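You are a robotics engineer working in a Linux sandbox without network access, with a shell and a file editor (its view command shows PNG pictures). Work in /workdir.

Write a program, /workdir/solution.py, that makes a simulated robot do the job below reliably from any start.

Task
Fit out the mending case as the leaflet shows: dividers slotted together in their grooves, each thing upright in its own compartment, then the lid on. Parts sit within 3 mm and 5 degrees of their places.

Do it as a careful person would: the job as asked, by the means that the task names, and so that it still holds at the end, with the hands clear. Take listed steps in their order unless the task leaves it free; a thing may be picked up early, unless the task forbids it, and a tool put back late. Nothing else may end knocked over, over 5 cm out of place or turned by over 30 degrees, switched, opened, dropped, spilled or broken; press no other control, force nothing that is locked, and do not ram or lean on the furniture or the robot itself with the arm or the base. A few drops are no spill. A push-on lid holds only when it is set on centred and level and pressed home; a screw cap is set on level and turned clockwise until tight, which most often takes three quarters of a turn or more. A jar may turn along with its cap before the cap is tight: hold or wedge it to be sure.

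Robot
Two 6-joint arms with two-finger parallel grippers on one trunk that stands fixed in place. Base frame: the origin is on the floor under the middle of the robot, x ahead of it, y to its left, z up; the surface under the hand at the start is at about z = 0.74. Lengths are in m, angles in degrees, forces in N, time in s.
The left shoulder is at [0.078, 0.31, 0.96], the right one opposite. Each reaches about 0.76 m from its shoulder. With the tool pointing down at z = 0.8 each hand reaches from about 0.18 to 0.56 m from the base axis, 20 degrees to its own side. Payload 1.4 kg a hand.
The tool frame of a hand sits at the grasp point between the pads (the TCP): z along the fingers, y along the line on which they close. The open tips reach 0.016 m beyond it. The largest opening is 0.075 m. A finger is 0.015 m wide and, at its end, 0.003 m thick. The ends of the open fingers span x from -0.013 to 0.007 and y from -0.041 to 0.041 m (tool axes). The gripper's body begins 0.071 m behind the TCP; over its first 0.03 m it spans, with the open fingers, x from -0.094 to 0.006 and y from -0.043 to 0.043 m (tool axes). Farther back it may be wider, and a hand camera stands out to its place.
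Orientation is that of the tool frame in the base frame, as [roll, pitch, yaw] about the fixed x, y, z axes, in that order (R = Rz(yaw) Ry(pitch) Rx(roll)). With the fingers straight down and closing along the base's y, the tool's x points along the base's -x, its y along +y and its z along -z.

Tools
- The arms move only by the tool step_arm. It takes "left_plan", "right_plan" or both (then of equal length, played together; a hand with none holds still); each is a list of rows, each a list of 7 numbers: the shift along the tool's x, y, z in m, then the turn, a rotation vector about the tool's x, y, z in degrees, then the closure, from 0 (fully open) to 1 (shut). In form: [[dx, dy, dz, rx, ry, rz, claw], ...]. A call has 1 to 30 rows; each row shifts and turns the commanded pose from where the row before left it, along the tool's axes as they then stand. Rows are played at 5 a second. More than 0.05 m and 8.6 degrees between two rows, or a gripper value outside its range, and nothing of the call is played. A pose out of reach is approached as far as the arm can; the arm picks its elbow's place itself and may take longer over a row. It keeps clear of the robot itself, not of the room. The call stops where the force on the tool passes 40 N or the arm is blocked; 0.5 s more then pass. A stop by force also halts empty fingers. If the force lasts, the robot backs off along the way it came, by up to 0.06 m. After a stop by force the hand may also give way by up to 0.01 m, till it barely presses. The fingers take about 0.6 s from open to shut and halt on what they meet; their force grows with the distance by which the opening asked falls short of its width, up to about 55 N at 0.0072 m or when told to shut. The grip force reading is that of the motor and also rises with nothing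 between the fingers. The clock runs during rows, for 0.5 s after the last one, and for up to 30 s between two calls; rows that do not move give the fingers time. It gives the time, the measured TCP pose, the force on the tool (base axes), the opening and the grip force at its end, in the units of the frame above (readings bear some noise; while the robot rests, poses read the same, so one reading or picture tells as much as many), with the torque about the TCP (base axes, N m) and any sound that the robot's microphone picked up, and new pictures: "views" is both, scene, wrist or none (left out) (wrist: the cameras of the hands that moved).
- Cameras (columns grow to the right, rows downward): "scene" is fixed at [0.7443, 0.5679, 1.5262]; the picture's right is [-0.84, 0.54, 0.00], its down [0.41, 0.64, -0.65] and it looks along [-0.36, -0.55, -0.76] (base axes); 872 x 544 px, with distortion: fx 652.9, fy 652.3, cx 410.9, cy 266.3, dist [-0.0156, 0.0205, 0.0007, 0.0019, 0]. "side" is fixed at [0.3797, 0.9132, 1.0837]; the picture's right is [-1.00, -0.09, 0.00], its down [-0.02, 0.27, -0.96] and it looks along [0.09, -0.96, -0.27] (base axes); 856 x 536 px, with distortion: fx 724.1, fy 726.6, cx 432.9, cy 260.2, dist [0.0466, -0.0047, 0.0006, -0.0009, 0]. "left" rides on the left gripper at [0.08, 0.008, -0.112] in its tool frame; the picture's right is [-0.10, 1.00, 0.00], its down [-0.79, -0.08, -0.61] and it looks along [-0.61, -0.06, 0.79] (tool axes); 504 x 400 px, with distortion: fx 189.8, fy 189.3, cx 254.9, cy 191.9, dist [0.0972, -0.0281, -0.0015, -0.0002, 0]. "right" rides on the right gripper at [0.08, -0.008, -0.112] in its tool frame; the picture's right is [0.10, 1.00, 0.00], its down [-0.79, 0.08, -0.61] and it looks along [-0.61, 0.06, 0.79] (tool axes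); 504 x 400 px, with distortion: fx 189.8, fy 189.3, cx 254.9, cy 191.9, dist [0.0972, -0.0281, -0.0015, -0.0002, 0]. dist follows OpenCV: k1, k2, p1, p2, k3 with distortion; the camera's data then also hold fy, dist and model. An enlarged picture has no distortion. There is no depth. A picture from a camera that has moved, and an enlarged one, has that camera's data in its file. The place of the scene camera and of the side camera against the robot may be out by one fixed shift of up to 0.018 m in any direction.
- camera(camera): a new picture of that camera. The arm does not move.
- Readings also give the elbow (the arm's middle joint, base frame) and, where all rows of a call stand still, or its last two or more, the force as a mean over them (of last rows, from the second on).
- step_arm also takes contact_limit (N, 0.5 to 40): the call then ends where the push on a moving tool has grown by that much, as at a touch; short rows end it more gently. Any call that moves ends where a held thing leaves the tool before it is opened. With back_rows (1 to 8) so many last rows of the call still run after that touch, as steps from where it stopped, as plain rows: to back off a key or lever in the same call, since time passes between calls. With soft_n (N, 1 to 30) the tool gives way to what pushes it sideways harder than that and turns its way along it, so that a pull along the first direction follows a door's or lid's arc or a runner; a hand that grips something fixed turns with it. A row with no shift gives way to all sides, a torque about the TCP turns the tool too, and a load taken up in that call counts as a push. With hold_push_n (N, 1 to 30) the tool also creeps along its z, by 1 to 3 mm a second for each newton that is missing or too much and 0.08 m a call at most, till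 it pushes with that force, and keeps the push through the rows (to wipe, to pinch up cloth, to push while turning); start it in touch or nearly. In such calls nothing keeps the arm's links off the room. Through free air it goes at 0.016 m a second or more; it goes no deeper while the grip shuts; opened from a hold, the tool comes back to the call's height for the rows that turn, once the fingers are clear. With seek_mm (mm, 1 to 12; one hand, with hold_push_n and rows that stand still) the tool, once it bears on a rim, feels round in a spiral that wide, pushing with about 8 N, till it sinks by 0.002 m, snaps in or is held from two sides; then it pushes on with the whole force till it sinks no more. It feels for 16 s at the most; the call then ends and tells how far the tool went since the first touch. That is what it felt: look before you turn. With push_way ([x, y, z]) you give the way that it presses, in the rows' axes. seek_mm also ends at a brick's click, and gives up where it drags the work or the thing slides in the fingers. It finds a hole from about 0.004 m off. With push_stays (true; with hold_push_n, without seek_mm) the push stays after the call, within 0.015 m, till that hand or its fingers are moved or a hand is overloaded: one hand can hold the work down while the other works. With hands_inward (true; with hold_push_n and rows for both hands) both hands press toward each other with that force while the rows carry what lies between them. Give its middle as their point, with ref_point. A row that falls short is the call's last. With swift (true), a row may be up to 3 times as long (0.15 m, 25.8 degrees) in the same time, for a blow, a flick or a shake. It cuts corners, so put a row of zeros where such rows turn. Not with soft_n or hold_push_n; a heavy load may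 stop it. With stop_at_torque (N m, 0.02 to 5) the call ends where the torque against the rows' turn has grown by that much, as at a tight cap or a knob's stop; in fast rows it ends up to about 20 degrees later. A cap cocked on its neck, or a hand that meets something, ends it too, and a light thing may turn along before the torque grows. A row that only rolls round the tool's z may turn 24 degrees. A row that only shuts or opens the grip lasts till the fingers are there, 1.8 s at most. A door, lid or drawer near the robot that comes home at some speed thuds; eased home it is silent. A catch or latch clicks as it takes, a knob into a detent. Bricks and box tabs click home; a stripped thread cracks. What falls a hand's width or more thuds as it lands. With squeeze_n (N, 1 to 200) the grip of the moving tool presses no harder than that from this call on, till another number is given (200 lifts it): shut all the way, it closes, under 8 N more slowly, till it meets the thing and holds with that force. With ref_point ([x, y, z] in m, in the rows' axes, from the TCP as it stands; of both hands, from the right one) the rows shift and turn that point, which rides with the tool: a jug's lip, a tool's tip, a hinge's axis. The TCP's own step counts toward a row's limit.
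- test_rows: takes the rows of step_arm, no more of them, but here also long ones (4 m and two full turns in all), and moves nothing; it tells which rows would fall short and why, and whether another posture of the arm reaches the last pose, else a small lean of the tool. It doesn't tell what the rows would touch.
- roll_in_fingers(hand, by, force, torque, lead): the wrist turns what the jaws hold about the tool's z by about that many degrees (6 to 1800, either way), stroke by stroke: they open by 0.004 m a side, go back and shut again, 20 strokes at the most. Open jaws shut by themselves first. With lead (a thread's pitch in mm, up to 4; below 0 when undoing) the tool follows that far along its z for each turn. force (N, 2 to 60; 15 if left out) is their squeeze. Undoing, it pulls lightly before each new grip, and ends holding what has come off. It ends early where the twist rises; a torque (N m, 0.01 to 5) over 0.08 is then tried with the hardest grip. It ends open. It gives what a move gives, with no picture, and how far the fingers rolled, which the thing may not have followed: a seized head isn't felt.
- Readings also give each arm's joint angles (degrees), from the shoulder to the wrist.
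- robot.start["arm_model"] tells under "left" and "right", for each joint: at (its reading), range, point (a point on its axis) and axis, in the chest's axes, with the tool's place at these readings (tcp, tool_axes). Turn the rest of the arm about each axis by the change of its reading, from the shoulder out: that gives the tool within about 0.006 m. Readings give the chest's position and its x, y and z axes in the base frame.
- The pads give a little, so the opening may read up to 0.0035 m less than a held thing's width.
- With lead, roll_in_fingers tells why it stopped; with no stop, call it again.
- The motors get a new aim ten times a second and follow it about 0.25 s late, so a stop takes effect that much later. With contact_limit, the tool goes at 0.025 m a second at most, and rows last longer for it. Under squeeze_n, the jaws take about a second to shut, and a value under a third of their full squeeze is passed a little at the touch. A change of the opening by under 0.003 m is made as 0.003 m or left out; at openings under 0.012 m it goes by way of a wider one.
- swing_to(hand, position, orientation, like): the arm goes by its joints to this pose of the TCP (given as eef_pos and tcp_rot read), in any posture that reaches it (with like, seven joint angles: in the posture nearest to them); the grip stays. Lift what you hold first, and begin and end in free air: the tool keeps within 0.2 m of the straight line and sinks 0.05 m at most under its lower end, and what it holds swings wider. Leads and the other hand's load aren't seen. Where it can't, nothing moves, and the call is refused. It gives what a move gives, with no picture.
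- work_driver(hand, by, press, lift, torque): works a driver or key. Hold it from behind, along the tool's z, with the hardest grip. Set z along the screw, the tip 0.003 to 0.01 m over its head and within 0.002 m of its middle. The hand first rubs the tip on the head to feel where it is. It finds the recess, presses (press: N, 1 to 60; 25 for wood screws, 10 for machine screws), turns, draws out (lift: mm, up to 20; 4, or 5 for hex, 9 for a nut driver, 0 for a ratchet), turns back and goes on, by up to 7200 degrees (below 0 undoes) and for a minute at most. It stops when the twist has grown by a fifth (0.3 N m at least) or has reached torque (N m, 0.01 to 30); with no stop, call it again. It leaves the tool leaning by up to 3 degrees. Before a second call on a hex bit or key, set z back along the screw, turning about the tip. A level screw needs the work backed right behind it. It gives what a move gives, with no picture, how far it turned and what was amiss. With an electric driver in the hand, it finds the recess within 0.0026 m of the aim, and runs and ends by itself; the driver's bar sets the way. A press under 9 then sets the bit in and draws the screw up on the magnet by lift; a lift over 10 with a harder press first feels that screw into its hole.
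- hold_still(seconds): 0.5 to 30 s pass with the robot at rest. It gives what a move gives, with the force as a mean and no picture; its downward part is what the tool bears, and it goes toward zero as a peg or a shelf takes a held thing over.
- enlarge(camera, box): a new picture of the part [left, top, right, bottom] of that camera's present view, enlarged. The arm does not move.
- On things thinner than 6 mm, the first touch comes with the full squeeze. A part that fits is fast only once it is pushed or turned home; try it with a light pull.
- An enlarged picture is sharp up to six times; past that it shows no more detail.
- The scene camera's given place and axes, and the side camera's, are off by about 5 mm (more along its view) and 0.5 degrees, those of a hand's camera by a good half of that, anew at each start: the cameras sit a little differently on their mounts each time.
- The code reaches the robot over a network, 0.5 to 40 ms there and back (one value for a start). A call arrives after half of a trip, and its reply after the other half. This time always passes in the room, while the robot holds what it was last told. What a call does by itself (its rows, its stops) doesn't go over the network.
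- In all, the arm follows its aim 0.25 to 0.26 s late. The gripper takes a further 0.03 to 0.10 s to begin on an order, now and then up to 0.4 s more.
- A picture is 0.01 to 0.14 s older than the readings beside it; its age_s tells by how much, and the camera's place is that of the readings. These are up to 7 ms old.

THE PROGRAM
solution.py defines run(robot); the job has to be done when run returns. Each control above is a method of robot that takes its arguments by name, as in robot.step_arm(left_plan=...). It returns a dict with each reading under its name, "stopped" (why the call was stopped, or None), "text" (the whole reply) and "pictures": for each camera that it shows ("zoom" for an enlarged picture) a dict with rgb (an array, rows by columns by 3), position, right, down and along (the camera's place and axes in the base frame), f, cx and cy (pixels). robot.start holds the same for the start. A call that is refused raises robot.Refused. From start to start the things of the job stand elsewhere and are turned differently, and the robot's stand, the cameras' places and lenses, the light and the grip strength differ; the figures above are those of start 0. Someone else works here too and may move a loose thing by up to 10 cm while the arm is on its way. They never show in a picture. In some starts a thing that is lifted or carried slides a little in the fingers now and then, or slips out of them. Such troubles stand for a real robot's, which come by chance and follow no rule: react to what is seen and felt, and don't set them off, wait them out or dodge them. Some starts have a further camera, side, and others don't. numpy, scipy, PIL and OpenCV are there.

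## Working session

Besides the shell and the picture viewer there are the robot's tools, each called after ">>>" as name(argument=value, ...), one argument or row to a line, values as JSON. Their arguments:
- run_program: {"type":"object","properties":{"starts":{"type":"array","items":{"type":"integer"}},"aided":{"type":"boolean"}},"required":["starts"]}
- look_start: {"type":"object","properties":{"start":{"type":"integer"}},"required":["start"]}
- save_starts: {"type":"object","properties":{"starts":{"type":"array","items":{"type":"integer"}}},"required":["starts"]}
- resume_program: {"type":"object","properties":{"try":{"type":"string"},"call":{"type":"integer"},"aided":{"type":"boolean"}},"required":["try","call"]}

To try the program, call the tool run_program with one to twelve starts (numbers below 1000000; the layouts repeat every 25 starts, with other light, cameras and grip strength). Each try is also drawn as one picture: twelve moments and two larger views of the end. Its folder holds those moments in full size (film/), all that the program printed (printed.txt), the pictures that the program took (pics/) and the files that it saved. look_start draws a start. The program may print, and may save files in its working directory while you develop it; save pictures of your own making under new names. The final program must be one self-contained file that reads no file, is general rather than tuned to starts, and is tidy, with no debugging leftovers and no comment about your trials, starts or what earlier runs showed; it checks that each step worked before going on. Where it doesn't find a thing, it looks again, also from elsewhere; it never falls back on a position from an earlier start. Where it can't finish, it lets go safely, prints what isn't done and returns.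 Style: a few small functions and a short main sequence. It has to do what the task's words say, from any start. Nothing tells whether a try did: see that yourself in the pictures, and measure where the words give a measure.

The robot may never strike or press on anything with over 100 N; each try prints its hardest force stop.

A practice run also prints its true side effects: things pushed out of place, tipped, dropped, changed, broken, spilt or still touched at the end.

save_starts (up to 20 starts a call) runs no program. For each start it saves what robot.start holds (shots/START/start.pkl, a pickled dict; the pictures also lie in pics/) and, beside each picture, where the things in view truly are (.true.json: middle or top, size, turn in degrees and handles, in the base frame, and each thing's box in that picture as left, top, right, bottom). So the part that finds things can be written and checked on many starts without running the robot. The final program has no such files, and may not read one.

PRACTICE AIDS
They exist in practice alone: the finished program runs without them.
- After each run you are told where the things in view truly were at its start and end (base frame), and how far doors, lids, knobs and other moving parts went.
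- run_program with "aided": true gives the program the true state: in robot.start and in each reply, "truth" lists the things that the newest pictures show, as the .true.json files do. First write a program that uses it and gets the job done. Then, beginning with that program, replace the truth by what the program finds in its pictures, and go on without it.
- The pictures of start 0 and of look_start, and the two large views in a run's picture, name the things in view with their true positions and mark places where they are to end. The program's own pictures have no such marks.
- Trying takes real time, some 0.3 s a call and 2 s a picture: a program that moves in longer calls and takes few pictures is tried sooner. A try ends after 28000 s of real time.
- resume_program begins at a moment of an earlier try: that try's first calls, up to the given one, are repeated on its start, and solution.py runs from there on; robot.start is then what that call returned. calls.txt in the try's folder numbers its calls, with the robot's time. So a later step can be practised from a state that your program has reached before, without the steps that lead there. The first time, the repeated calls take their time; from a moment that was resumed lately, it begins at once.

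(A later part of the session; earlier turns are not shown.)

```bash
cd /workdir && cat src/a_base* src/b_shapes* src/c_vision*
```

```text
"""Fits out the mending case: dividers, twelve things, the thimble and the lid."""
import functools
import itertools
import statistics

import cv2
import numpy as np
from scipy.optimize import least_squares
from scipy.spatial import ConvexHull, cKDTree
from scipy.spatial.transform import Rotation

MM = 0.001
DEG = np.pi / 180
TABLE = 0.74


class Trouble(Exception):
    """A step that did not work."""


# ---------------------------------------------------------------- poses (4 x 4 matrices)

def pose(place=(0, 0, 0), turn=(0, 0, 0)):
    matrix = np.eye(4)
    matrix[:3, :3] = cv2.Rodrigues(np.array(turn, float))[0]
    matrix[:3, 3] = place
    return matrix


def standing(x, y, yaw=0.0, z=TABLE):
    return pose((x, y, z), (0, 0, yaw))


def levelled(matrix):
    return standing(*matrix[:2, 3], yaw_of(matrix))


def inverse(matrix):
    return np.linalg.inv(matrix)


def apply(matrix, points):
    return np.asarray(points, float) @ matrix[:3, :3].T + matrix[:3, 3]


def turn_of(matrix):
    return Rotation.from_matrix(matrix[:3, :3]).as_rotvec()


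def yaw_of(matrix):
    return np.arctan2(matrix[1, 0], matrix[0, 0])


def wrap(angle, period=2 * np.pi):
    return (angle + period / 2) % period - period / 2


def norm(vectors):
    return np.linalg.norm(vectors, axis=-1)


def gap_to(goal, at):
    """The shift and the turn on the spot, in the room's axes, that take a pose to a goal."""
    return np.append((goal - at)[:3, 3], turn_of(goal @ inverse(at)))


def shifted(at, gap):
    return pose(at[:3, 3] + gap[:3], gap[3:]) @ pose(-at[:3, 3]) @ at


def distance(one, other):
    """How far two poses are apart; a degree counts as a millimetre."""
    return norm(gap_to(one, other) * np.repeat([1, MM / DEG], 3))


# ---------------------------------------------------------------- shapes (given in mm)

class Solid:
    """A convex piece of one paint."""

    def __init__(self, corners, paint):
        self.paint = paint
        self.corners = np.array(corners, float) * MM
        hull = ConvexHull(self.corners)
        self.planes = np.unique(hull.equations.round(6), axis=0)
        self.middle = self.corners.mean(0)
        self.radius = norm(self.corners - self.middle).max()
        self.top = self.corners[:, 2].max()
        edges = [(np.delete(hull.simplices[i], k), hull.equations[[i, j]])
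                 for i, near in enumerate(hull.neighbors) for k, j in enumerate(near)
                 if j > i and hull.equations[i, :3] @ hull.equations[j, :3] < 0.9999]
        self.edges = np.array([self.corners[ends] for ends, _ in edges])
        self.sides = np.array([sides for _, sides in edges])

    def moved(self, at):
        return Solid(apply(at, self.corners) / MM, self.paint)

    def entry(self, eye, rays):
        """How far each ray runs till it enters the piece (inf where it misses)."""
        far = np.full(len(rays), np.inf)
        near = norm(np.cross(rays, self.middle - eye)) < self.radius
        slope = rays[near] @ self.planes[:, :3].T
        cut = -(self.planes[:, :3] @ eye + self.planes[:, 3]) / np.where(slope == 0, 1e-12, slope)
        enter = np.where(slope < 0, cut, 0).max(1)
        leave = np.where(slope >= 0, cut, np.inf).min(1)
        far[near] = np.where(enter < leave, enter, np.inf)
        return far

    def rim(self, eye, spacing):
        """Points along the outline as seen from the eye, and the outline's direction there."""
        slants = self.sides @ np.append(eye, 1) / norm(eye - self.middle)
        least = 0.15 if self.paint == "case" else 0  # seen at a grazing angle, varnish mirrors the table
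        start, end = self.edges[(slants.min(1) <= 0) & (slants.max(1) > least)].transpose(1, 0, 2)
        way = (end - start) / norm(end - start)[:, None]
        shares = np.maximum(norm(end - start) / spacing, len(way) < 9)  # each edge of a block gets a point
        edge, part = np.divmod(np.interp(np.arange(0.5, shares.sum()), np.append(0, shares.cumsum()), range(len(way) + 1)), 1)
        edge = edge.astype(int)
        return start[edge] + (end - start)[edge] * part[:, None], way[edge]


def block(xs, ys, zs, paint):
    return Solid(list(itertools.product(xs, ys, zs)), paint)


def turned(profile, paint):
    """A piece of revolution from (radius, height) pairs."""
    angles = np.arange(28) * 2 * np.pi / 28
    return Solid([(r * np.cos(a), r * np.sin(a), z) for r, z in profile for a in angles], paint)


def frame(half_x, half_y, profile, paint):
    """Four mitred bars round a rectangle, from (outward offset, height) pairs."""
    bars = []
    for sign in (1, -1):
        for ends in ([(sign, 1), (sign, -1)], [(1, sign), (-1, sign)]):
            bars.append(Solid([(i * (half_x + d), j * (half_y + d), z)
                               for i, j in ends for d, z in profile], paint))
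    return bars


class Body:
    """A rigid thing: its pieces and its pose."""

    def __init__(self, name, solids, at=None):
        self.name, self.solids, self.at = name, solids, at

    def placed(self, at):
        return Body(self.name, self.solids, at)


def tube(radius, height, paint):
    """A tube whose cap stands a little proud."""
    return [turned([(radius - 0.5, 0), (radius, height - 11), (radius, height - 1), (radius - 1, height)], paint)]


def button_tube(paint):
    return tube(13.4, 42.2, paint) + [turned([(9.5, 42.2), (9.5, 44)], paint)]


def ball_of_wool(paint):
    return [turned([(12.6, 0), (13.8, 2), (14.7, 11), (14.7, 31), (13.8, 39), (11.2, 41.8)], paint),
            turned([(5, 41.8), (5, 41.9)], "core")]


def divider(half, notches=()):
    """A divider with its origin in the middle of its lower edge, cut where it is notched from above."""
    cuts = [-half, *(x + side for x in notches for side in (-2.4, 2.4)), half]
    tall = [block(ends, (-2, 2), heights, paint) for ends in zip(cuts[::2], cuts[1::2])
            for heights, paint in (((0, 21.9), "ply"), ((21.9, 22), "lit ply"))]
    return tall + [block((x - 2.4, x + 2.4), (-2, 2), (0, 11), "ply") for x in notches]


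@functools.lru_cache(None)
def gripper(width):
    """The hand in the tool's frame at an opening in mm: the fingers from their tips back, then the rest."""
    cuts = [(16, -5, 2.56, 0), (-11, -28.9, 7.4, 0.8), (-48, -67.4, 22.9, 4.6), (-53, -94, 24, 5), (-66, -94, 24, 5)]
    fingers = [Solid([(x, side * (width / 2 + y), z) for z, back, thick, inner in pair
                      for x, y in ((6.5, inner / 4), (6.5, thick), (back, inner + 2), (back, inner))], "hand")
               for pair in zip(cuts, cuts[1:]) for side in (1, -1)]
    return fingers + [block((-94, 8), (-46, 46), (-98, -62), "hand"), block((-76, -14), (-30, 30), (-200, -98), "hand")]


FLOOR, RIM, LEDGE = 6 * MM, 28 * MM, 11.4 * MM
CASE = (frame(94, 64, [(0, 0), (0, 28), (6.6, 28), (8, 26.4), (8, 0)], "case")
        + frame(94, 64, [(8, 0), (8, 11.4), (13.7, 11.4), (13.7, 0)], "case")
        + [block((-94, 94), (-64, 64), (0, 6), "felt")])
LID = [block((-107.7, 107.7), (-77.7, 77.7), (0, 48.6), "case"), block((-30, 30), (-8.5, 8.5), (48.6, 70.6), "case")]
RACK = [block((-40, 40), (-81, 81), (0, 11), "rack")]
LONG, SHORT = divider(96.5, (-48, 0, 48)), divider(66.5)

# The things in the leaflet's order: back row, middle row, front row, each from left to right.
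THINGS = {
    "grey wool": ball_of_wool("grey"),
    "brown wool": ball_of_wool("brown"),
    "blue wool": ball_of_wool("blue"),
    "black wool": ball_of_wool("black"),
    "red button tube": button_tube("red"),
    "white button tube": button_tube("white"),
    "green button tube": button_tube("green"),
    "needle case": tube(13.4, 46, "purple"),
    "pin pot": tube(15, 37, "orange"),
    "wax": [turned([(15, 0), (15, 31.5), (11, 35)], "yellow")],
    "chalk": tube(14, 41, "pink"),
    "stand": [turned([(15, 0), (15, 23), (14, 24)], "wood"), turned([(5.75, 24), (5.75, 36.5), (3.6, 39.6)], "wood")],
    "thimble": [turned([(9.7, 0), (8.7, 9.7)], "gold"), turned([(8.7, 9.7), (7.9, 18), (6, 21.5)], "gold")],
}


# ---------------------------------------------------------------- pictures

# Each paint from dark to light, as red, green and blue in percent of the table's: on sides, then on tops.
PAINTS = {
    "table": ([(40, 40, 40)], [(75, 75, 75), (115, 115, 115)]),
    "hand": ([(3, 3, 3)], [(20, 20, 20), (40, 40, 40)]),
    "case": ([(56, 44, 39), (9, 5, 2), (45, 28, 20)], [(58, 36, 26), (84, 58, 43), (102, 82, 69)]),
    "felt": ([(8, 14, 10)], [(26, 35, 28), (54, 66, 58)]),
    "rack": ([(10, 10, 10)], [(24, 24, 23), (54, 53, 53)]),
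    "ply": ([(16, 11, 6), (64, 52, 35)], [(92, 80, 61), (140, 129, 108)]),
    "lit ply": ([(72, 60, 42)], [(92, 80, 61), (140, 129, 108)]),
    "grey": ([(8, 8, 8)], [(66, 65, 66), (88, 87, 88)]),
    "brown": ([(6, 4, 2)], [(48, 29, 19), (69, 48, 35)]),
    "blue": ([(3, 5, 12), (19, 28, 64)], [(23, 33, 73), (38, 52, 96)]),
    "black": ([(4, 4, 4)], [(20, 20, 19), (38, 37, 35)]),
    "core": ([(22, 16, 9), (64, 54, 40)], [(90, 81, 70), (120, 108, 93)]),
    "red": ([(14, 3, 3), (60, 17, 17)], [(81, 23, 23), (100, 36, 37), (115, 66, 68)]),
    "white": ([(26, 24, 21), (92, 88, 84)], [(114, 110, 105), (138, 134, 130)]),
    "green": ([(4, 9, 5), (20, 40, 24)], [(25, 59, 33), (40, 72, 47), (62, 84, 66)]),
    "purple": ([(9, 6, 12), (38, 26, 49)], [(58, 38, 74), (75, 54, 90), (102, 88, 109)]),
    "orange": ([(22, 9, 4), (82, 38, 18)], [(104, 53, 24), (126, 70, 34), (131, 85, 60)]),
    "yellow": ([(22, 16, 4), (82, 63, 20)], [(110, 87, 28), (127, 103, 41), (136, 113, 59)]),
    "pink": ([(22, 12, 14), (75, 45, 54)], [(106, 68, 80), (134, 90, 104)]),
    "wood": ([(19, 14, 9), (66, 52, 36)], [(88, 71, 52), (123, 106, 87)]),
    "gold": ([(22, 14, 3)], [(58, 42, 12), (100, 81, 35), (132, 112, 64), (144, 137, 103)]),
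}


class View:
    """A hand camera's picture, with the arm's read joint angles, the hand's shape and the table's colour."""

    def __init__(self, picture, joints=None, hand=None, white=None):
        self.rgb = picture["rgb"].astype(np.float32)
        self.size = np.array(self.rgb.shape[1::-1])
        self.focal = np.array([picture["f"], picture.get("fy", picture["f"])])
        self.centre = np.array([picture["cx"], picture["cy"]])
        self.lens = np.array(picture.get("dist", np.zeros(5)), float)
        self.at, self.joints, self.white = given_pose(picture), joints, white
        self.hand = Body("hand", hand) if hand else None

    def tones(self):
        """The picture in percent of the colour that the table has round each pixel."""
        small = cv2.resize(self.rgb, None, fx=0.25, fy=0.25, interpolation=cv2.INTER_AREA) / self.white
        light = small.mean(2, keepdims=True)
        plain = (np.ptp(small, axis=2, keepdims=True) < 0.1 * light) & (light > 0.5)
        level = np.ones_like(light)
        for spread, band in ((8, 0.6), (4, 0.2), (4, 0.1)):
            weight = plain * np.exp(-((light / level - 1) / band) ** 2)
            sums = cv2.GaussianBlur(np.dstack([small * weight, weight]), (0, 0), spread)
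            local = (sums[..., :3] + 0.02) / (sums[..., 3:] + 0.02)
            level = local.mean(2, keepdims=True)
        return (100 * self.rgb / cv2.resize(local * self.white, tuple(self.size))).astype(np.float32)

    def move(self, change):
        self.at, self.hand.at = change @ self.at, change @ self.hand.at

    def pixels(self, points):
        """Where points of the room lie in the picture (far outside it, if they are out of sight)."""
        local = apply(inverse(self.at), points)
        x, y = np.moveaxis(local[..., :2] / np.maximum(local[..., 2:], 1e-4), -1, 0)
        k1, k2, p1, p2, k3 = self.lens
        r2 = np.minimum(x * x + y * y, 3.0)
        gain = 1 + r2 * (k1 + r2 * (k2 + r2 * k3))
        bent = np.stack([x * gain + 2 * p1 * x * y + p2 * (r2 + 2 * x * x),
                         y * gain + 2 * p2 * x * y + p1 * (r2 + 2 * y * y)], -1)
        return bent * self.focal + self.centre

    def rays(self, pixels):
        flat = (np.reshape(pixels, (-1, 1, 2)) - self.centre) / self.focal
        flat = cv2.undistortPoints(flat, np.eye(3), self.lens).reshape(-1, 2)
        rays = np.column_stack([flat, np.ones(len(flat))]) @ self.at[:3, :3].T
        return rays / norm(rays)[:, None]

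    def shows(self, pixels, margin=2):
        return np.all((pixels > margin) & (pixels < self.size - 1 - margin), axis=-1)

    def colours(self, pixels):
        return sample(self.tones, pixels)

    def uncovered(self, bodies):
        """A picture that is 1 where neither the hand nor one of the bodies should show."""
        mask = np.ones(self.rgb.shape[:2], np.uint8)
        for body in [self.hand, *bodies]:
            for solid in body.solids:
                ends = apply(body.at, solid.edges)
                points = np.concatenate([ends[:, 0], ends[:, 1], ends.mean(1)])
                points = points[apply(inverse(self.at), points)[:, 2] > 0.01]
                if len(points) > 2:
                    cv2.fillConvexPoly(mask, cv2.convexHull(self.pixels(points).round().astype(np.int32)), 0)
        return cv2.erode(mask, np.ones((5, 5))).astype(np.float32)


def table_colour(views):
    """The table's colour in one camera: that of the many plain, light pixels that look down on it."""
    spots = np.mgrid[0.35:0.65:0.01, -0.3:0.4:0.01, TABLE:1].reshape(3, -1).T
    colours = []
    for view in views:
        pixels = view.pixels(spots)
        colours.append(sample(view.rgb, pixels[:, None])[view.shows(pixels), 0])
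    colours = np.concatenate(colours)
    light = colours.mean(1)
    plain = (np.ptp(colours, axis=1) < 0.25 * light) & (light >= np.percentile(light, 50))
    clean = plain & (colours.max(1) < 250)
    tint = np.median(colours[clean if clean.sum() > 50 else plain], axis=0)
    return tint * np.median(light[plain]) / tint.mean()


def given_pose(picture):
    matrix = pose(picture["position"])
    axes = np.column_stack([picture["right"], picture["down"], picture["along"]])
    matrix[:3, :3] = Rotation.from_matrix(axes).as_matrix()
    return matrix


def sample(image, pixels):
    grid = np.asarray(pixels, np.float32).reshape(len(pixels), -1, 2)
    values = cv2.remap(image, grid, None, cv2.INTER_LINEAR, borderMode=cv2.BORDER_REPLICATE)
    return values.reshape(pixels.shape[:-1] + image.shape[2:])


def likeness(colours, paint, lit=False):
    """1 for a colour that the paint can have (lit: on a top face), falling towards 0 for others."""
    sides, tops = PAINTS[paint]
    shades = np.array(tops if lit else sides + tops, np.float32)
    gap = np.inf
    for dark, step in zip(shades, np.diff(shades, axis=0)):
        share = np.clip((colours - dark) @ step / (step @ step), 0, 1)
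        gap = np.minimum(gap, ((colours - dark - share[..., None] * step) ** 2).sum(-1))
    return 1 / (1 + gap / (5 + 0.02 * colours.sum(-1) + 0.1 * np.ptp(shades, axis=1).max()) ** 2) ** 3


def cast(view, pixels, bodies):
    """The solid that each pixel should show (None for the table)."""
    rays = view.rays(pixels)
    nearest, hit = np.full(len(rays), np.inf), np.full(len(rays), None)
    for body in bodies:
        eye, local = apply(inverse(body.at), view.at[:3, 3]), rays @ body.at[:3, :3]
        for solid in body.solids:
            far = solid.entry(eye, local)
            hit[far < nearest] = solid
            nearest = np.minimum(nearest, far)
    return hit


def outline(view, body, others, step=7):
    """Visible points of a body's outline: place, pixel, outward normal, paint inside and outside."""
    eye = apply(inverse(body.at), view.at[:3, 3])
    parts = []
    for solid in body.solids:
        spacing = step * norm(solid.middle - eye) / view.focal[0]
        points, ways = solid.rim(eye, min(spacing, max(solid.radius / 5, 3 * MM)))
        parts.append((points, ways, np.tile(solid.middle, (len(points), 1)), np.full(len(points), solid)))
    points, ways, middles, owners = map(np.concatenate, zip(*parts))
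    pixels = view.pixels(apply(body.at, points))
    normals = (view.pixels(apply(body.at, points + 1e-4 * ways)) - pixels)[:, ::-1] * (1, -1)
    inward = view.pixels(apply(body.at, points + 0.02 * (middles - points))) - pixels
    normals *= (-np.sign((normals * inward).sum(1)) / (norm(normals) + 1e-12))[:, None]
    keep = np.flatnonzero(view.shows(pixels, 4))
    if len(keep) == 0:
        return None
    probes = pixels[keep] + normals[keep] * np.reshape([-0.2, -2, 0.2, 2], (4, 1, 1))
    hits = cast(view, probes, [body, *others, *([view.hand] if view.hand and body.name != 'hand' else [])]).reshape(4, -1)
    paints = np.array([[solid.paint if solid else "table" for solid in row] for row in hits])
    clean = ((hits[0] == owners[keep]) & (paints[0] == paints[1]) & (paints[2] == paints[3])
             & (paints[0] != paints[2]))
    keep = keep[clean]
    return (points[keep], pixels[keep], normals[keep], paints[0, clean], paints[2, clean]) if len(keep) else None


def find_edges(view, pixels, normals, inner, outer, reach):
    """How far along each normal the inner paint gives way to the outer one, and how clearly."""
    steps = np.arange(-reach - 4, reach + 4.1, 0.5)
    line = pixels[:, None] + normals[:, None] * steps[:, None]
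    across = (normals[:, ::-1] * (1, -1))[:, None]
    colours = np.mean([view.colours(line + k * across) for k in (-1.5, 0, 1.5)], axis=0)
    is_in, is_out = np.zeros((2, *colours.shape[:2]))
    for like, paints in ((is_in, inner), (is_out, outer)):
        for paint in set(paints):
            like[paints == paint] = likeness(colours[paints == paint], paint)
    total = is_in + is_out + 0.03
    mid = np.arange(8, len(steps) - 8)
    before, after = mid[:, None] - np.arange(2, 7), mid[:, None] + np.arange(2, 7)
    score = (is_in / total)[:, before].mean(2) * (is_out / total)[:, after].mean(2)
    jump = norm(colours[:, mid + 2] - colours[:, mid - 2])
    merit = score * np.sqrt(jump) * (1 - 0.3 * (steps[mid] / reach) ** 2) * view.shows(line[:, mid], 3)
    best = mid[merit.argmax(1)]
    rows = np.arange(len(pixels))
    around = colours[rows[:, None], best[:, None] + np.arange(-5, 6)]
    change = around[:, -1] - around[:, 0]
    share = np.einsum("nkc,nc->nk", around - around[:, :1], change) / ((change ** 2).sum(1)[:, None] + 1e-6)
    rise = np.maximum(np.diff(share, axis=1), 0) ** 2 + 1e-9
    offsets = steps[best] + (rise * np.arange(-2.25, 2.3, 0.5)).sum(1) / rise.sum(1)
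    return offsets, score[rows, best - 8] * np.minimum(norm(change) / 7, 1)


def nudged(at, pivot, change):
    """A pose shifted by change[:3] and turned by change[3:] about a pivot, all in its own axes."""
    return at @ pose(pivot + change[:3], change[3:]) @ pose(-pivot)


def fit(views, body, others, slack, reaches, pivot=(0, 0, 0)):
    """Settles a body on its edges in the views.

    slack says how far its pose may be out along and about its own axes (mm and degrees),
    reaches how far edges are sought (mm). Gives the body and the share of its outline found.
    """
    pivot = np.array(pivot, float)
    slack = np.array(slack, float) * np.repeat([MM, DEG], 3)
    start, change, found = body.at, np.zeros(6), 0.0
    for reach in reaches:
        marks = [m for m in (edge_marks(view, body, others, reach * MM) for view in views) if m]
        if not marks:
            return body, 0.0
        weight = np.concatenate([m[4] for m in marks])
        scale = np.concatenate([np.full(len(m[4]), max(m[5] / 4, 0.6)) for m in marks])

        def misses(change):
            at = nudged(start, pivot, change * slack)
            return np.concatenate([((view.pixels(apply(at, points)) - seen) * normals).sum(1)
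                                   for view, points, seen, normals, _, _ in marks]) / scale

        for width in (4, 2, 1, 1, 1, 1):
            miss = misses(change)
            slope = np.column_stack([misses(change + 1e-3 * axis) - miss for axis in np.eye(6)]) / 1e-3
            trust = 0.5 * weight / (1 + (miss / width) ** 2) ** 2
            change = change - np.linalg.solve(slope.T @ (slope * trust[:, None]) + np.eye(6),
                                              slope.T @ (miss * trust) + change)
        body = body.placed(nudged(start, pivot, change * slack))
        found = np.mean((weight > 0.2) & (np.abs(misses(change)) < 2))
    return body, found


def edge_marks(view, body, others, reach):
    """A body's outline points paired with the edges found near them."""
    seen = outline(view, body, others)
    if seen is None:
        return None
    points, pixels, normals, inner, outer = seen
    reach = max(2.0, round(reach * view.focal[0] / np.median(norm(apply(body.at, points) - view.at[:3, 3]))))
    offsets, clearness = find_edges(view, pixels, normals, inner, outer, reach)
    return view, points, pixels + normals * offsets[:, None], normals, clearness * (clearness > 0.1), reach


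STANDING_SLACK = (8, 8, 0.1, 0.1, 0.1, 4)
CELL = 3 * MM
GRID = np.moveaxis(np.mgrid[0.18:0.84:CELL, -0.55:0.65:CELL], 0, -1)


def chart(views, masks, paint, height):
    """From above, on GRID: how much each spot at a height over the table looks like a lit paint."""
    points = np.dstack([GRID, np.full(GRID.shape[:2], TABLE + height)])
    total, weights = np.zeros((2, *GRID.shape[:2]))
    for view, mask in zip(views, masks):
        pixels = view.pixels(points)
        weight = sample(mask, pixels) * view.shows(pixels) * (0.3 / norm(points - view.at[:3, 3])) ** 3
        seen = weight > 0.05
        if seen.any():
            total[seen] += weight[seen] * likeness(view.colours(pixels)[seen], paint, lit=True)
        weights += weight * seen
    return total / (weights + 0.1)


def stencils(solids, yaw):
    """For each paint and height among the solids' tops: +1 spread over these tops, -1 round them."""
    half = int(max(norm(solid.corners[:, :2]).max() for solid in solids) / CELL) + 6
    tops = {}
    for solid in solids:
        face = solid.corners[solid.corners[:, 2] > solid.top - 4 * MM]
        corners = apply(standing(0, 0, yaw), face)[:, 1::-1] / CELL + half
        fine = tops.setdefault((solid.paint, round(solid.top, 4)), np.zeros((8 * half + 4,) * 2, np.uint8))
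        cv2.fillConvexPoly(fine, cv2.convexHull((4 * corners + 1.5).round().astype(np.int32)), 255)
    tops = {key: cv2.resize(fine, None, fx=0.25, fy=0.25, interpolation=cv2.INTER_AREA) / 255 for key, fine in tops.items()}
    area = sum(np.sqrt(top.sum()) for top in tops.values())
    result = {}
    for (paint, height), top in tops.items():
        same = np.max([other for key, other in tops.items() if key[0] == paint], axis=0)
        ring = cv2.dilate(same, np.ones((11, 11))) - cv2.dilate(same, np.ones((3, 3)))
        result[paint, height] = (top / top.sum() - 0.8 * ring / ring.sum()) * np.sqrt(top.sum()) / area
    return result


def sightings(views, solids, others, yaw=0.0):
    """Yields the places on the table that look most like the solids from above, the likeliest first."""
    masks = [view.uncovered(others) for view in views]
    charts = {key: chart(views, masks, *key) for key in stencils(solids, 0)}
    size = max(solid.radius for solid in solids)
    yaws = yaw + np.arange(-90, 90, 5) * DEG if size > 50 * MM else [0.0]
    scores = np.array([sum(cv2.filter2D(charts[key], -1, stencil, borderType=cv2.BORDER_CONSTANT)
                           for key, stencil in stencils(solids, turn).items()) for turn in yaws])
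    while True:
        turn, *cell = np.unravel_index(scores.argmax(), scores.shape)
        yield standing(*GRID[tuple(cell)], yaws[turn])
        scores[:, norm(GRID - GRID[tuple(cell)]) < 0.8 * size] = -1


def resemblance(view, body, others):
    """For each of a body's paints that should show, how well the colours there agree with it, from 0 to 1."""
    corners = view.pixels(apply(body.at, np.concatenate([solid.corners for solid in body.solids]))).clip(0, view.size)
    pixels = np.stack(np.meshgrid(*np.linspace(corners.min(0), corners.max(0), 22).T), -1).reshape(-1, 2)
    pixels = pixels[view.shows(pixels)]
    if len(pixels) == 0:
        return [0.0]
    probes = pixels + np.reshape([(1, 0), (-1, 0), (0, 1), (0, -1)], (4, 1, 2))
    hits = cast(view, probes, [body, *others, view.hand]).reshape(4, -1)
    colours, shares = view.colours(pixels), []
    for paint in {solid.paint for solid in body.solids}:
        inside = np.any([(hits == solid).all(0) for solid in body.solids if solid.paint == paint], axis=0)
        if inside.any():
            shares.append(likeness(colours[inside], paint).mean())
    return shares or [0.0]


def recognise(views, body, others, slack, reaches=(14, 7, 3, 2)):
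    """Fits a body that is expected in some views. Gives it and how sure that is, from 0 to 1."""
    fitted, found = fit(views, body, others, slack, reaches)
    return fitted, found * max(max(resemblance(view, fitted, others)) for view in views)


def openness(view, body, others):
    """The share of a body's top that a view should show."""
    points = np.concatenate([0.7 * solid.corners[::3] + 0.3 * solid.middle for solid in body.solids])
    pixels = view.pixels(apply(body.at, points))
    inside = view.shows(pixels, 6)
    if not inside.any():
        return 0.0
    hits = cast(view, pixels[inside], [body, *others, view.hand])
    return sum(hit in body.solids for hit in hits) / len(points)


def confirm(views, body, others):
    """Fits a body in each of the three views that show it best. Gives it and how sure that is, from 0 to 1."""
    merits = np.array([openness(view, body, others) ** 2 / norm(view.at[:3, 3] - body.at[:3, 3]) ** 2 for view in views])
    best = [i for i in np.argsort(-merits)[:3] if merits[i] > 0.3 * merits.max()]
    changes, sureness = [np.zeros(6)], [1e-6]
    for i in best:
        fitted, found = fit([views[i]], body, others, STANDING_SLACK, (12, 6, 3))
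        gap = inverse(body.at) @ fitted.at
        changes.append(np.append(gap[:3, 3], turn_of(gap)))
        sureness.append(found * statistics.median_low(resemblance(views[i], fitted, others)) * merits[i] / merits[best].sum())
    return body.placed(nudged(body.at, np.zeros(3), np.average(changes, 0, sureness))), sum(sureness)


def search(views, name, solids, others, yaw=0.0):
    """The body where the views show it best, and how sure that is."""
    best = None, 0.0
    for at in itertools.islice(sightings(views, solids, others, yaw), 6):
        best = max(best, confirm(views, Body(name, solids, at), others), key=lambda found: found[1])
        if best[1] > 0.5:
            break
    return best
```

```bash
cd /workdir && cat src/d_arm* src/e_room* src/f_plan*
```

```text
# ---------------------------------------------------------------- arms

UPPER_ARM, FOREARM, WRIST, BEND = 0.264, 0.2522, 0.0742, 13.77 * DEG
TOOL = np.array([0.0442, 0, 0.166])
FULL_WIDTH = 0.075
STICTION = np.array([0.14, 0.45, -0.4, 0.15, 0.2, 0.15]) * DEG
TREMBLE = (2.5, -2.2, 1.9, -1.6, 1.3, -1, 0.7, -0.4, 0)
RUN_UP = 20 * MM
USUAL_LAG = np.array([0, 0, -2.5 * MM, 0, 0, 0])
MOST_LAG = np.array([6 * MM, 6 * MM, 15 * MM, 2 * DEG, 2 * DEG, DEG])


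def pointing(place, heading, tilt):
    """A hand pose: the fingers close level and lean from straight down towards the heading."""
    return pose(place, (0, 0, heading)) @ pose(turn=(0, np.pi - tilt, 0))


def forward(base, joints):
    """The tool's pose for the angles of base, shoulder, elbow, wrist pitch, wrist swing and roll."""
    turn, shoulder, elbow, pitch, swing, roll = joints
    return (pose(base, (0, 0, turn)) @ pose((0.02, 0, 0), (0, shoulder, 0))
            @ pose((0, 0, UPPER_ARM), (0, elbow - BEND, 0)) @ pose((0, 0, FOREARM), (0, pitch + BEND, 0))
            @ pose((0, 0, WRIST), (swing, 0, 0)) @ pose(turn=(0, 0, roll)) @ pose(TOOL))


def backward(base, at):
    """The joint angles for a pose of the tool, and the reach left over (m; below 0 if it is out of reach)."""
    wrist = apply(at, -TOOL) - base
    turn = np.arctan2(wrist[1], wrist[0])
    axes = pose(turn=(0, 0, -turn))[:3, :3] @ at[:3, :3]
    lean = np.arctan2(axes[0, 2], axes[2, 2]) % (2 * np.pi)
    swing, roll = -np.arcsin(axes[1, 2]), np.arctan2(axes[1, 0], axes[1, 1])
    out, up = np.hypot(*wrist[:2]) - 0.02 - WRIST * np.sin(lean), wrist[2] - WRIST * np.cos(lean)
    span = np.hypot(out, up)
    fold = np.arccos(np.clip((span ** 2 - UPPER_ARM ** 2 - FOREARM ** 2) / (2 * UPPER_ARM * FOREARM), -1, 1))
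    shoulder = np.arctan2(out, up) - np.arctan2(FOREARM * np.sin(fold), UPPER_ARM + FOREARM * np.cos(fold))
    joints = np.array([turn, shoulder, fold + BEND, lean - shoulder - fold - BEND, swing, roll])
    free = np.min(np.array([100, 112, 162, 86, 84, 112]) - np.abs(joints) / DEG) * 2 * MM
    return joints, min(UPPER_ARM + FOREARM - span, free, np.hypot(*wrist[:2]) - 0.08)


def arc(base, start, end, pace):
    """Poses from start to end round the arm's base, at most pace (m) and 7 degrees apart, easing out."""
    ends = []
    for at in (start, end):
        turn = bearing(base, at[:3, 3])
        ends.append((turn, inverse(pose(base, (0, 0, turn))) @ at))
    (first, near), (last, far) = ends
    twist, sweep = turn_of(inverse(near) @ far), last - first
    length = np.hypot(norm(far[:3, 3] - near[:3, 3]), sweep * max(near[0, 3], far[0, 3]))
    count = int(max(1, np.ceil(length / pace), np.ceil((abs(sweep) + norm(twist)) / (7 * DEG))))
    shares = np.append(np.arange(1, count), count - np.array([0.4, 0.12, 0])) / count
    return [pose(base, (0, 0, first + share * sweep)) @ pose(share * (far[:3, 3] - near[:3, 3]))
            @ near @ pose(turn=share * twist) for share in shares]


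def bearing(origin, place):
    return np.arctan2(place[1] - origin[1], place[0] - origin[0])


def raised(at, height):
    return pose((0, 0, height)) @ at


class Arm:
    """One arm with its hand and camera. Goals are true poses: the readings' errors are allowed for."""

    def __init__(self, robot, name):
        self.robot, self.name = robot, name
        self.side = 1 if name == "left" else -1
        self.base = np.array(robot.start["chest position"]) + (0.06, 0.3 * self.side, 0)
        self.rest = pointing((0.22, 0.45 * self.side, 0.93), 0.7 * self.side, 0)
        self.offsets = np.zeros(6)  # true joint angles less read ones
        self.lag = USUAL_LAG  # how far the hand stays behind its aim: shift and turn
        self.note(robot.start)
        self.aim, self.closure = self.read, 0.0
        self.camera = View(robot.start["pictures"][name])
        self.eye, self.camera.at = inverse(self.read) @ self.camera.at, np.eye(4)
        self.skew = np.eye(4)  # what its views are corrected by while it watches the other arm
        self.white = None  # the table's colour in this camera
        self.load = self.source = None  # what the hand holds, posed in the tool's frame, and where the hand took it

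    def note(self, reply):
        turn = Rotation.from_euler("xyz", reply[f"{self.name}_tcp_rot"], degrees=True).as_rotvec()
        self.read = pose(reply[f"{self.name}_eef_pos"], turn)
        self.width = reply[f"{self.name}_gripper_width"]

    def joints(self, at):
        return backward(self.base, at)[0]

    @property
    def at(self):
        return forward(self.base, self.joints(self.read) + self.offsets)

    def reading(self, at):
        """What the robot reads when the hand truly is at a pose."""
        return forward(self.base, self.joints(at) - self.offsets)

    def spare(self, goal):
        """The reach left over at a goal."""
        spare = backward(self.base, goal)[1]
        return spare if spare < 0 else backward(self.base, self.reading(goal))[1]

    def drawn_in(self, goal):
        """The goal, brought nearer to the arm's base as far as is needed to reach it."""
        for _ in range(40):
            if self.spare(goal) > 3 * MM:
                break
            goal = pose((self.base - goal[:3, 3]) * (0.01, 0.01, 0)) @ goal
        return goal

    def aloft(self, at, height):
        """A pose moved up to a height over the table, and far enough from the arm's foot for the hand to turn."""
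        out = (at[:3, 3] - self.base) * (1, 1, 0)
        return self.drawn_in(raised(pose(out * max(0, 0.225 / norm(out) - 1)) @ at, max(0, TABLE + height - at[2, 3])))

    def play(self, aims, **options):
        """Commands the aims one after the other; gives the reason if the robot stopped short."""
        for first in range(0, len(aims), 30):
            rows, end = [], self.aim
            for aim in aims[first:first + 30]:
                step = inverse(end) @ aim
                shift, turn = step[:3, 3].round(4), (turn_of(step) / DEG).round(2)
                end = end @ pose(shift, turn * DEG)
                rows.append([*shift.tolist(), *turn.tolist(), float(self.closure)])
            reply = self.robot.step_arm(**{f"{self.name}_plan": rows}, **options)
            self.note(reply)
            self.aim = end
            if reply["stopped"] or "out of reach" in reply["text"]:
                self.aim = self.read
                if "left the tool" in (reply["stopped"] or ""):
                    self.load = None
                return reply["stopped"] or "out of reach"
        return None

    def aim_for(self, goal):
        return shifted(self.reading(goal), self.lag)

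    def follow(self, aims):
        stopped = self.play(aims)
        if stopped:
            raise Trouble(f"the {self.name} arm was stopped: {stopped}")

    def move(self, *goals, pace=0.04):
        aims = [self.aim]
        for goal in goals:
            aims += arc(self.base, aims[-1], self.aim_for(goal), pace)
        self.follow(aims[1:])

    def sink(self, goal, within=np.inf):
        """Comes down on a goal. Friction holds the hand back alike each time, so the miss is allowed for next time."""
        for _ in range(4):
            top, end = self.aim_for(self.drawn_in(raised(goal, RUN_UP))), self.aim_for(goal)
            self.follow(arc(self.base, self.aim, top, 0.015) + arc(self.base, top, end, 0.005))
            miss = gap_to(goal, self.at)
            self.lag = np.clip(self.lag + miss * np.repeat([0.6, 0.4], 3), -MOST_LAG, MOST_LAG)
            if norm(miss[:3] * (1, 1, 0.3)) < within:
                break

    def rise(self, height, pace=0.015):
        self.move(self.drawn_in(raised(self.at, height)), pace=pace)

    def tremble(self):
        """A dying tremble of all joints, which works a part past what it catches on."""
        joints = self.joints(self.aim)
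        self.follow([forward(self.base, joints + STICTION * size) for size in np.repeat(TREMBLE, 2)])

    def travel(self, goal, height=0.125):
        """Goes to a goal by way of a height over the table that clears what stands on it."""
        self.lag = USUAL_LAG
        self.move(self.aloft(self.at, height), self.aloft(goal, height), self.drawn_in(goal))

    def grip(self, width, squeeze=200):
        self.closure = np.clip(1 - width / FULL_WIDTH, 0, 1)
        self.play([self.aim] * 2, squeeze_n=squeeze)

    def park(self):
        if distance(self.at, self.rest) > 0.05:
            self.travel(self.rest, 0.15)
            angles = Rotation.from_matrix(self.rest[:3, :3]).as_euler("xyz", degrees=True)
            self.note(self.robot.swing_to(hand=self.name, position=self.rest[:3, 3].tolist(), orientation=angles.tolist()))
            self.aim = self.rest

    def look(self, points=None):
        """A new view; if points are given, an enlarged one of them."""
        if points is None:
            picture = self.robot.camera(camera=self.name)["pictures"][self.name]
        else:
            pixels = np.clip(self.camera.pixels(apply(inverse(self.at @ self.eye), points)), 8, self.camera.size - 8)
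            box = np.append(pixels.min(0) - 8, pixels.max(0) + 8).astype(int).tolist()
            picture = self.robot.enlarge(camera=self.name, box=box)["pictures"]["zoom"]
        return self.orient(View(picture, self.joints(self.read), gripper(round(self.width / MM)), self.white))

    def held(self):
        """What the hand holds, where it is now, as a list."""
        return [self.load.placed(self.at @ self.load.at)] if self.load else []

    def orient(self, view):
        """Gives a view of this arm's camera the pose that the calibration holds to be true."""
        view.hand.at = forward(self.base, view.joints + self.offsets)
        view.at = view.hand.at @ self.eye
        return view


# ---------------------------------------------------------------- what stands where

class Room:
    """The arms, and what is known to stand where."""

    def __init__(self, robot):
        self.left, self.right = self.arms = Arm(robot, "left"), Arm(robot, "right")
        self.loose = {}  # on the table, by name
        self.stowed = {}  # in the case, by name, with poses in the case's frame
        self.slotted = []  # the names of the dividers that have become part of the case
        self.bare = None  # on GRID: where the table is bare, but for the job's own things
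        self.fresh = False  # whether all this was looked at again during the present step

    @property
    def case(self):
        return self.loose["case"]

    def bodies(self, *but):
        stowed = [body.placed(self.case.at @ body.at) for body in self.stowed.values()]
        held = [body for arm in self.arms for body in arm.held()]
        return [body for body in [*self.loose.values(), *stowed, *held] if body.name not in but]

    def body(self, name):
        return next((body for body in self.bodies() if body.name == name), None)

    def whole(self, name):
        """A loose body as one with what it holds, and the bodies apart from these."""
        inside = self.stowed if name == "case" else {}
        solids = [solid.moved(body.at) for body in inside.values() for solid in body.solids]
        return Body(name, self.loose[name].solids + solids, self.loose[name].at), self.bodies(name, *inside)

    def things(self):
        """The small things that still stand on the table."""
        return [body for name, body in self.loose.items() if name in THINGS]

    def take(self, arm):
        """Gets the other arm out of this one's way."""
        for other in self.arms:
            if other is not arm:
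                other.park()
        return arm

    def nearest(self, place):
        return min(self.arms, key=lambda arm: norm(arm.base - place))


def viewpoint(arm, target, swerve, tilt, span):
    """A pose within reach that shows the target ahead of the fingers, as nearly as can be the one asked."""
    ways = itertools.product((1, 0.7, 0.4), np.arange(0, 40, 5), np.arange(0, 0.25, 0.03))
    for share, steeper, farther in sorted(ways, key=lambda way: way[1] / 5 + way[2] / 0.03 - way[0] * 8):
        at = pointing((0, 0, 0), bearing(arm.base, target) + share * swerve * DEG, (tilt + steeper) * DEG)
        sight = arm.eye[:3, 3] + (span + farther) * np.array([-0.26, 0, 0.97])
        at[:3, 3] = target - apply(at, sight)
        if arm.spare(at) > 0.01 and at[2, 3] > TABLE + 0.11:
            return at
    raise Trouble("there is no place to look from")


def sight_case(view, guess):
    """The case as one view of an uncalibrated arm shows it, or None."""
    for start in (guess, None):
        if start is None:
            start = next(sightings([view], CASE, [], yaw_of(guess)))
        case, found = fit([view], Body("case", CASE, start), [], (20, 20, 12, 4, 4, 5), (25, 15, 8, 4, 3, 2))
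        if found > 0.6:
            return case
    return None


def adjust(room, shots):
    """Finds the joint offsets and the case's place that best explain where each camera saw the case."""
    start = room.case.at
    spread = np.concatenate([np.tile([0.7, 0.7, 0.7, 2.5, 2.5, 3], 2) * DEG, [0.1, 0.1, 1]])

    def misses(change):
        room.left.offsets, room.right.offsets, shift = np.split(change * spread, [6, 12])
        room.case.at = start @ standing(*shift, z=0)
        gaps = [inverse(room.case.at) @ arm.orient(view).at @ seen for arm, view, seen in shots]
        return np.concatenate([change, *(gap[:3, 3] / (1.2 * MM) for gap in gaps),
                               *(turn_of(gap) / (0.5, 0.5, 0.3) / DEG for gap in gaps)])

    misses(least_squares(misses, np.zeros(15)).x)


def find_eye(arm, views):
    """Finds where the camera sits on the hand, from the outline of the fingers."""
    for view in views:
        view.at = arm.eye
    fingers = Body("hand", gripper(round(arm.width / MM))[:4], np.eye(4))
    fingers, _ = fit(views, fingers, [], (3, 3, 3, 0.15, 0.15, 0.15), (8, 4, 2), pivot=arm.eye[:3, 3])
    arm.eye = inverse(fingers.at) @ arm.eye
    for view in views:
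        arm.orient(view)


def overlook(arm):
    """Views of an arm's half of the table."""
    views = []
    for x, y, tilt in ((0.37, 0.36, 0), (0.52, 0.28, 20), (0.35, 0.1, 0), (0.46, 0.09, 18)):
        arm.travel(pointing((x, y * arm.side + 0.05, TABLE + 0.21), 0, tilt * DEG))
        views.append(arm.look())
    return views


def calibrate(room):
    """Each arm looks over its half of the table, then at the case from several sides. Gives all the views."""
    views, shots = [], []
    for arm in room.arms:
        own = overlook(room.take(arm))
        arm.white = table_colour(own)
        for view in own:
            view.white = arm.white
        find_eye(arm, own)
        if "case" not in room.loose:
            room.loose["case"] = Body("case", CASE, next(sightings(own[1:], CASE, [])))
        count = len(shots)
        for swerve, tilt, span in ((0, 0, 0.24), (-45, 10, 0.25), (0, 35, 0.38), (45, 10, 0.25), (20, 25, 0.2)):
            arm.travel(viewpoint(arm, room.case.at[:3, 3], swerve, tilt, span))
            own.append(arm.look())
            case = sight_case(own[-1], room.case.at)
            if case:
                shots.append((arm, own[-1], inverse(own[-1].at) @ case.at))
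                adjust(room, shots)
        if len(shots) < count + 3:
            raise Trouble("the case was not found")
        views += [(arm, view) for view in own]
    room.case.at = standing(*room.case.at[:2, 3], wrap(yaw_of(room.case.at) + 80 * DEG, np.pi) - 80 * DEG)
    return [arm.orient(view) for arm, view in views]


def look_at(room, place, swerve=0):
    """A view from above of a place and of what is round it."""
    arm = room.take(room.nearest(place))
    arm.travel(viewpoint(arm, place, swerve, 0, 0.27))
    return arm.look()


def seek(room, views, wanted, others):
    """Finds a body's pose in the views; failing that in new ones, first of where it may be, then of the whole table."""
    last = wanted.at
    for attempt in range(5):
        body, sure = search(views, wanted.name, wanted.solids, others, 0.0 if last is None else yaw_of(last))
        note("seek", wanted.name, attempt, sure, body.at[:3, 3] if body else None)
        if sure > (0.3 if attempt < 4 else 0.2):
            return body.at
        guess = body.at if body and (last is None or sure > 0.08) else last
        if attempt < 3 and guess is not None:
            views = views + [look_at(room, guess[:3, 3], (0, 40, -40)[attempt])]
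        elif attempt < 4:
            views = [view for arm in room.arms for view in overlook(room.take(arm))]
    raise Trouble(f"the {wanted.name} was not found")


def find_missing(room, views, shapes):
    """Finds those of some bodies whose place is not known."""
    for name, solids in shapes.items():
        if not room.body(name):
            room.loose[name] = Body(name, solids, seek(room, views, Body(name, solids), room.bodies()))


def in_place(room, view):
    """Tells whether the things that a view should show well stand where they are known to."""
    for thing in room.things():
        others = room.bodies(thing.name)
        if norm(thing.at[:3, 3] - view.at[:3, 3]) < 0.3 and openness(view, thing, others) > 0.8:
            if recognise([view], thing, others, STANDING_SLACK)[1] < 0.1:
                note("gone", thing.name)
                return False
    return True


def survey(room, views):
    """Finds the lid, the rack and the things, and where the table is bare."""
    find_missing(room, views, {"lid": LID, "rack": racked(DIVIDERS), **THINGS})
    plain = chart(views, [view.uncovered(room.bodies()) for view in views], "table", 0)
    own = np.min([norm(GRID - body.at[:2, 3]) for body in room.things()], axis=0) < 35 * MM
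    room.bare = cv2.erode(((plain > 0.45) | own).astype(np.uint8), np.ones((21, 21))) > 0


# ---------------------------------------------------------------- where the hand can go

PAD = np.array([-2.8, 0, 8]) * MM  # the middle of the pads, in the tool's frame
TIP = np.array([6.5, 0, 16]) * MM  # the lowest corner of the fingers
TRUNK = np.array([0.19, 0.45, 0.87])  # the far corner of the space that the robot keeps its hands out of


def grasp(place, heading, tilt):
    """The hand pose that has its pads over a place and its fingertips at the place's height."""
    at = pointing(place, heading, tilt) @ pose(-PAD)
    return raised(at, place[2] - apply(at, TIP)[2])


def dots(solids, spacing):
    """Points along the edges of some solids."""
    return np.concatenate([np.linspace(start, end, int(norm(end - start) / spacing) + 2)
                           for solid in solids for start, end in solid.edges])


@functools.lru_cache(None)
def skin(width):
    """Points on the hand and on its camera, at an opening in mm."""
    ball = np.array(list(itertools.product((-2, -1, 1, 2), repeat=3)))
    ball = 22 * ball / norm(ball)[:, None]
    return np.concatenate([dots(gripper(width), 6 * MM), *((ball + (86, y, -120)) * MM for y in (-8, 8))])


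def gaps(points, bodies):
    """How far the points keep off each of the bodies (0.05 m at most)."""
    points, result = points[points[:, 2] < TABLE + 0.09], np.full(len(bodies), 0.05)
    for i, body in enumerate(bodies):
        local = apply(inverse(body.at), points)
        for solid in body.solids:
            near = local[norm(local - solid.middle) < solid.radius + 0.03]
            result[i] = (near @ solid.planes[:, :3].T + solid.planes[:, 3]).max(1).min(initial=result[i])
    return result


def trunk_gap(arm, at):
    """How far a hand pose keeps the camera and the gripper's body off the robot's trunk and the arm's own foot."""
    points = apply(arm.reading(at), [(0.08, 0, -0.112), (-0.07, 0, -0.075)])
    beyond = np.abs(points) - TRUNK
    outside = norm(np.maximum(beyond, 0)) + np.minimum(beyond.max(1), 0)
    return min(outside[0], outside[1] - 0.07, norm(points[0, :2] - arm.base[:2]) - 0.08)


def unease(arm, at, width, bodies):
    """How near a hand pose comes to the end of the arm's reach and to the bodies (inf where it won't do)."""
    spare = min(arm.spare(at), trunk_gap(arm, at) - 5 * MM)
    if spare < 3 * MM:
        return np.inf
    points = apply(at, skin(round(width / MM)))
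    free = np.append(gaps(points, bodies), points[:, 2].min() - TABLE)
    return np.inf if free.min() < -MM else 4 * np.exp(-spare / (8 * MM)) + np.exp(-free / (4 * MM)).sum()


def cheapest(choices):
    """Of (cost, ...) tuples the one with the least cost."""
    return min(choices, key=lambda choice: choice[0], default=(np.inf,))


def best_grasp(arm, place, tilt, width, bodies):
    """The easiest way to hold a round thing at a place: its unease and the hand's pose."""
    poses = [(swerve, grasp(place, bearing(arm.base, place) + swerve * DEG, tilt)) for swerve in range(-60, 61, 12)]
    return cheapest((unease(arm, at, width, bodies) + (swerve / 90) ** 2, at) for swerve, at in poses)
```

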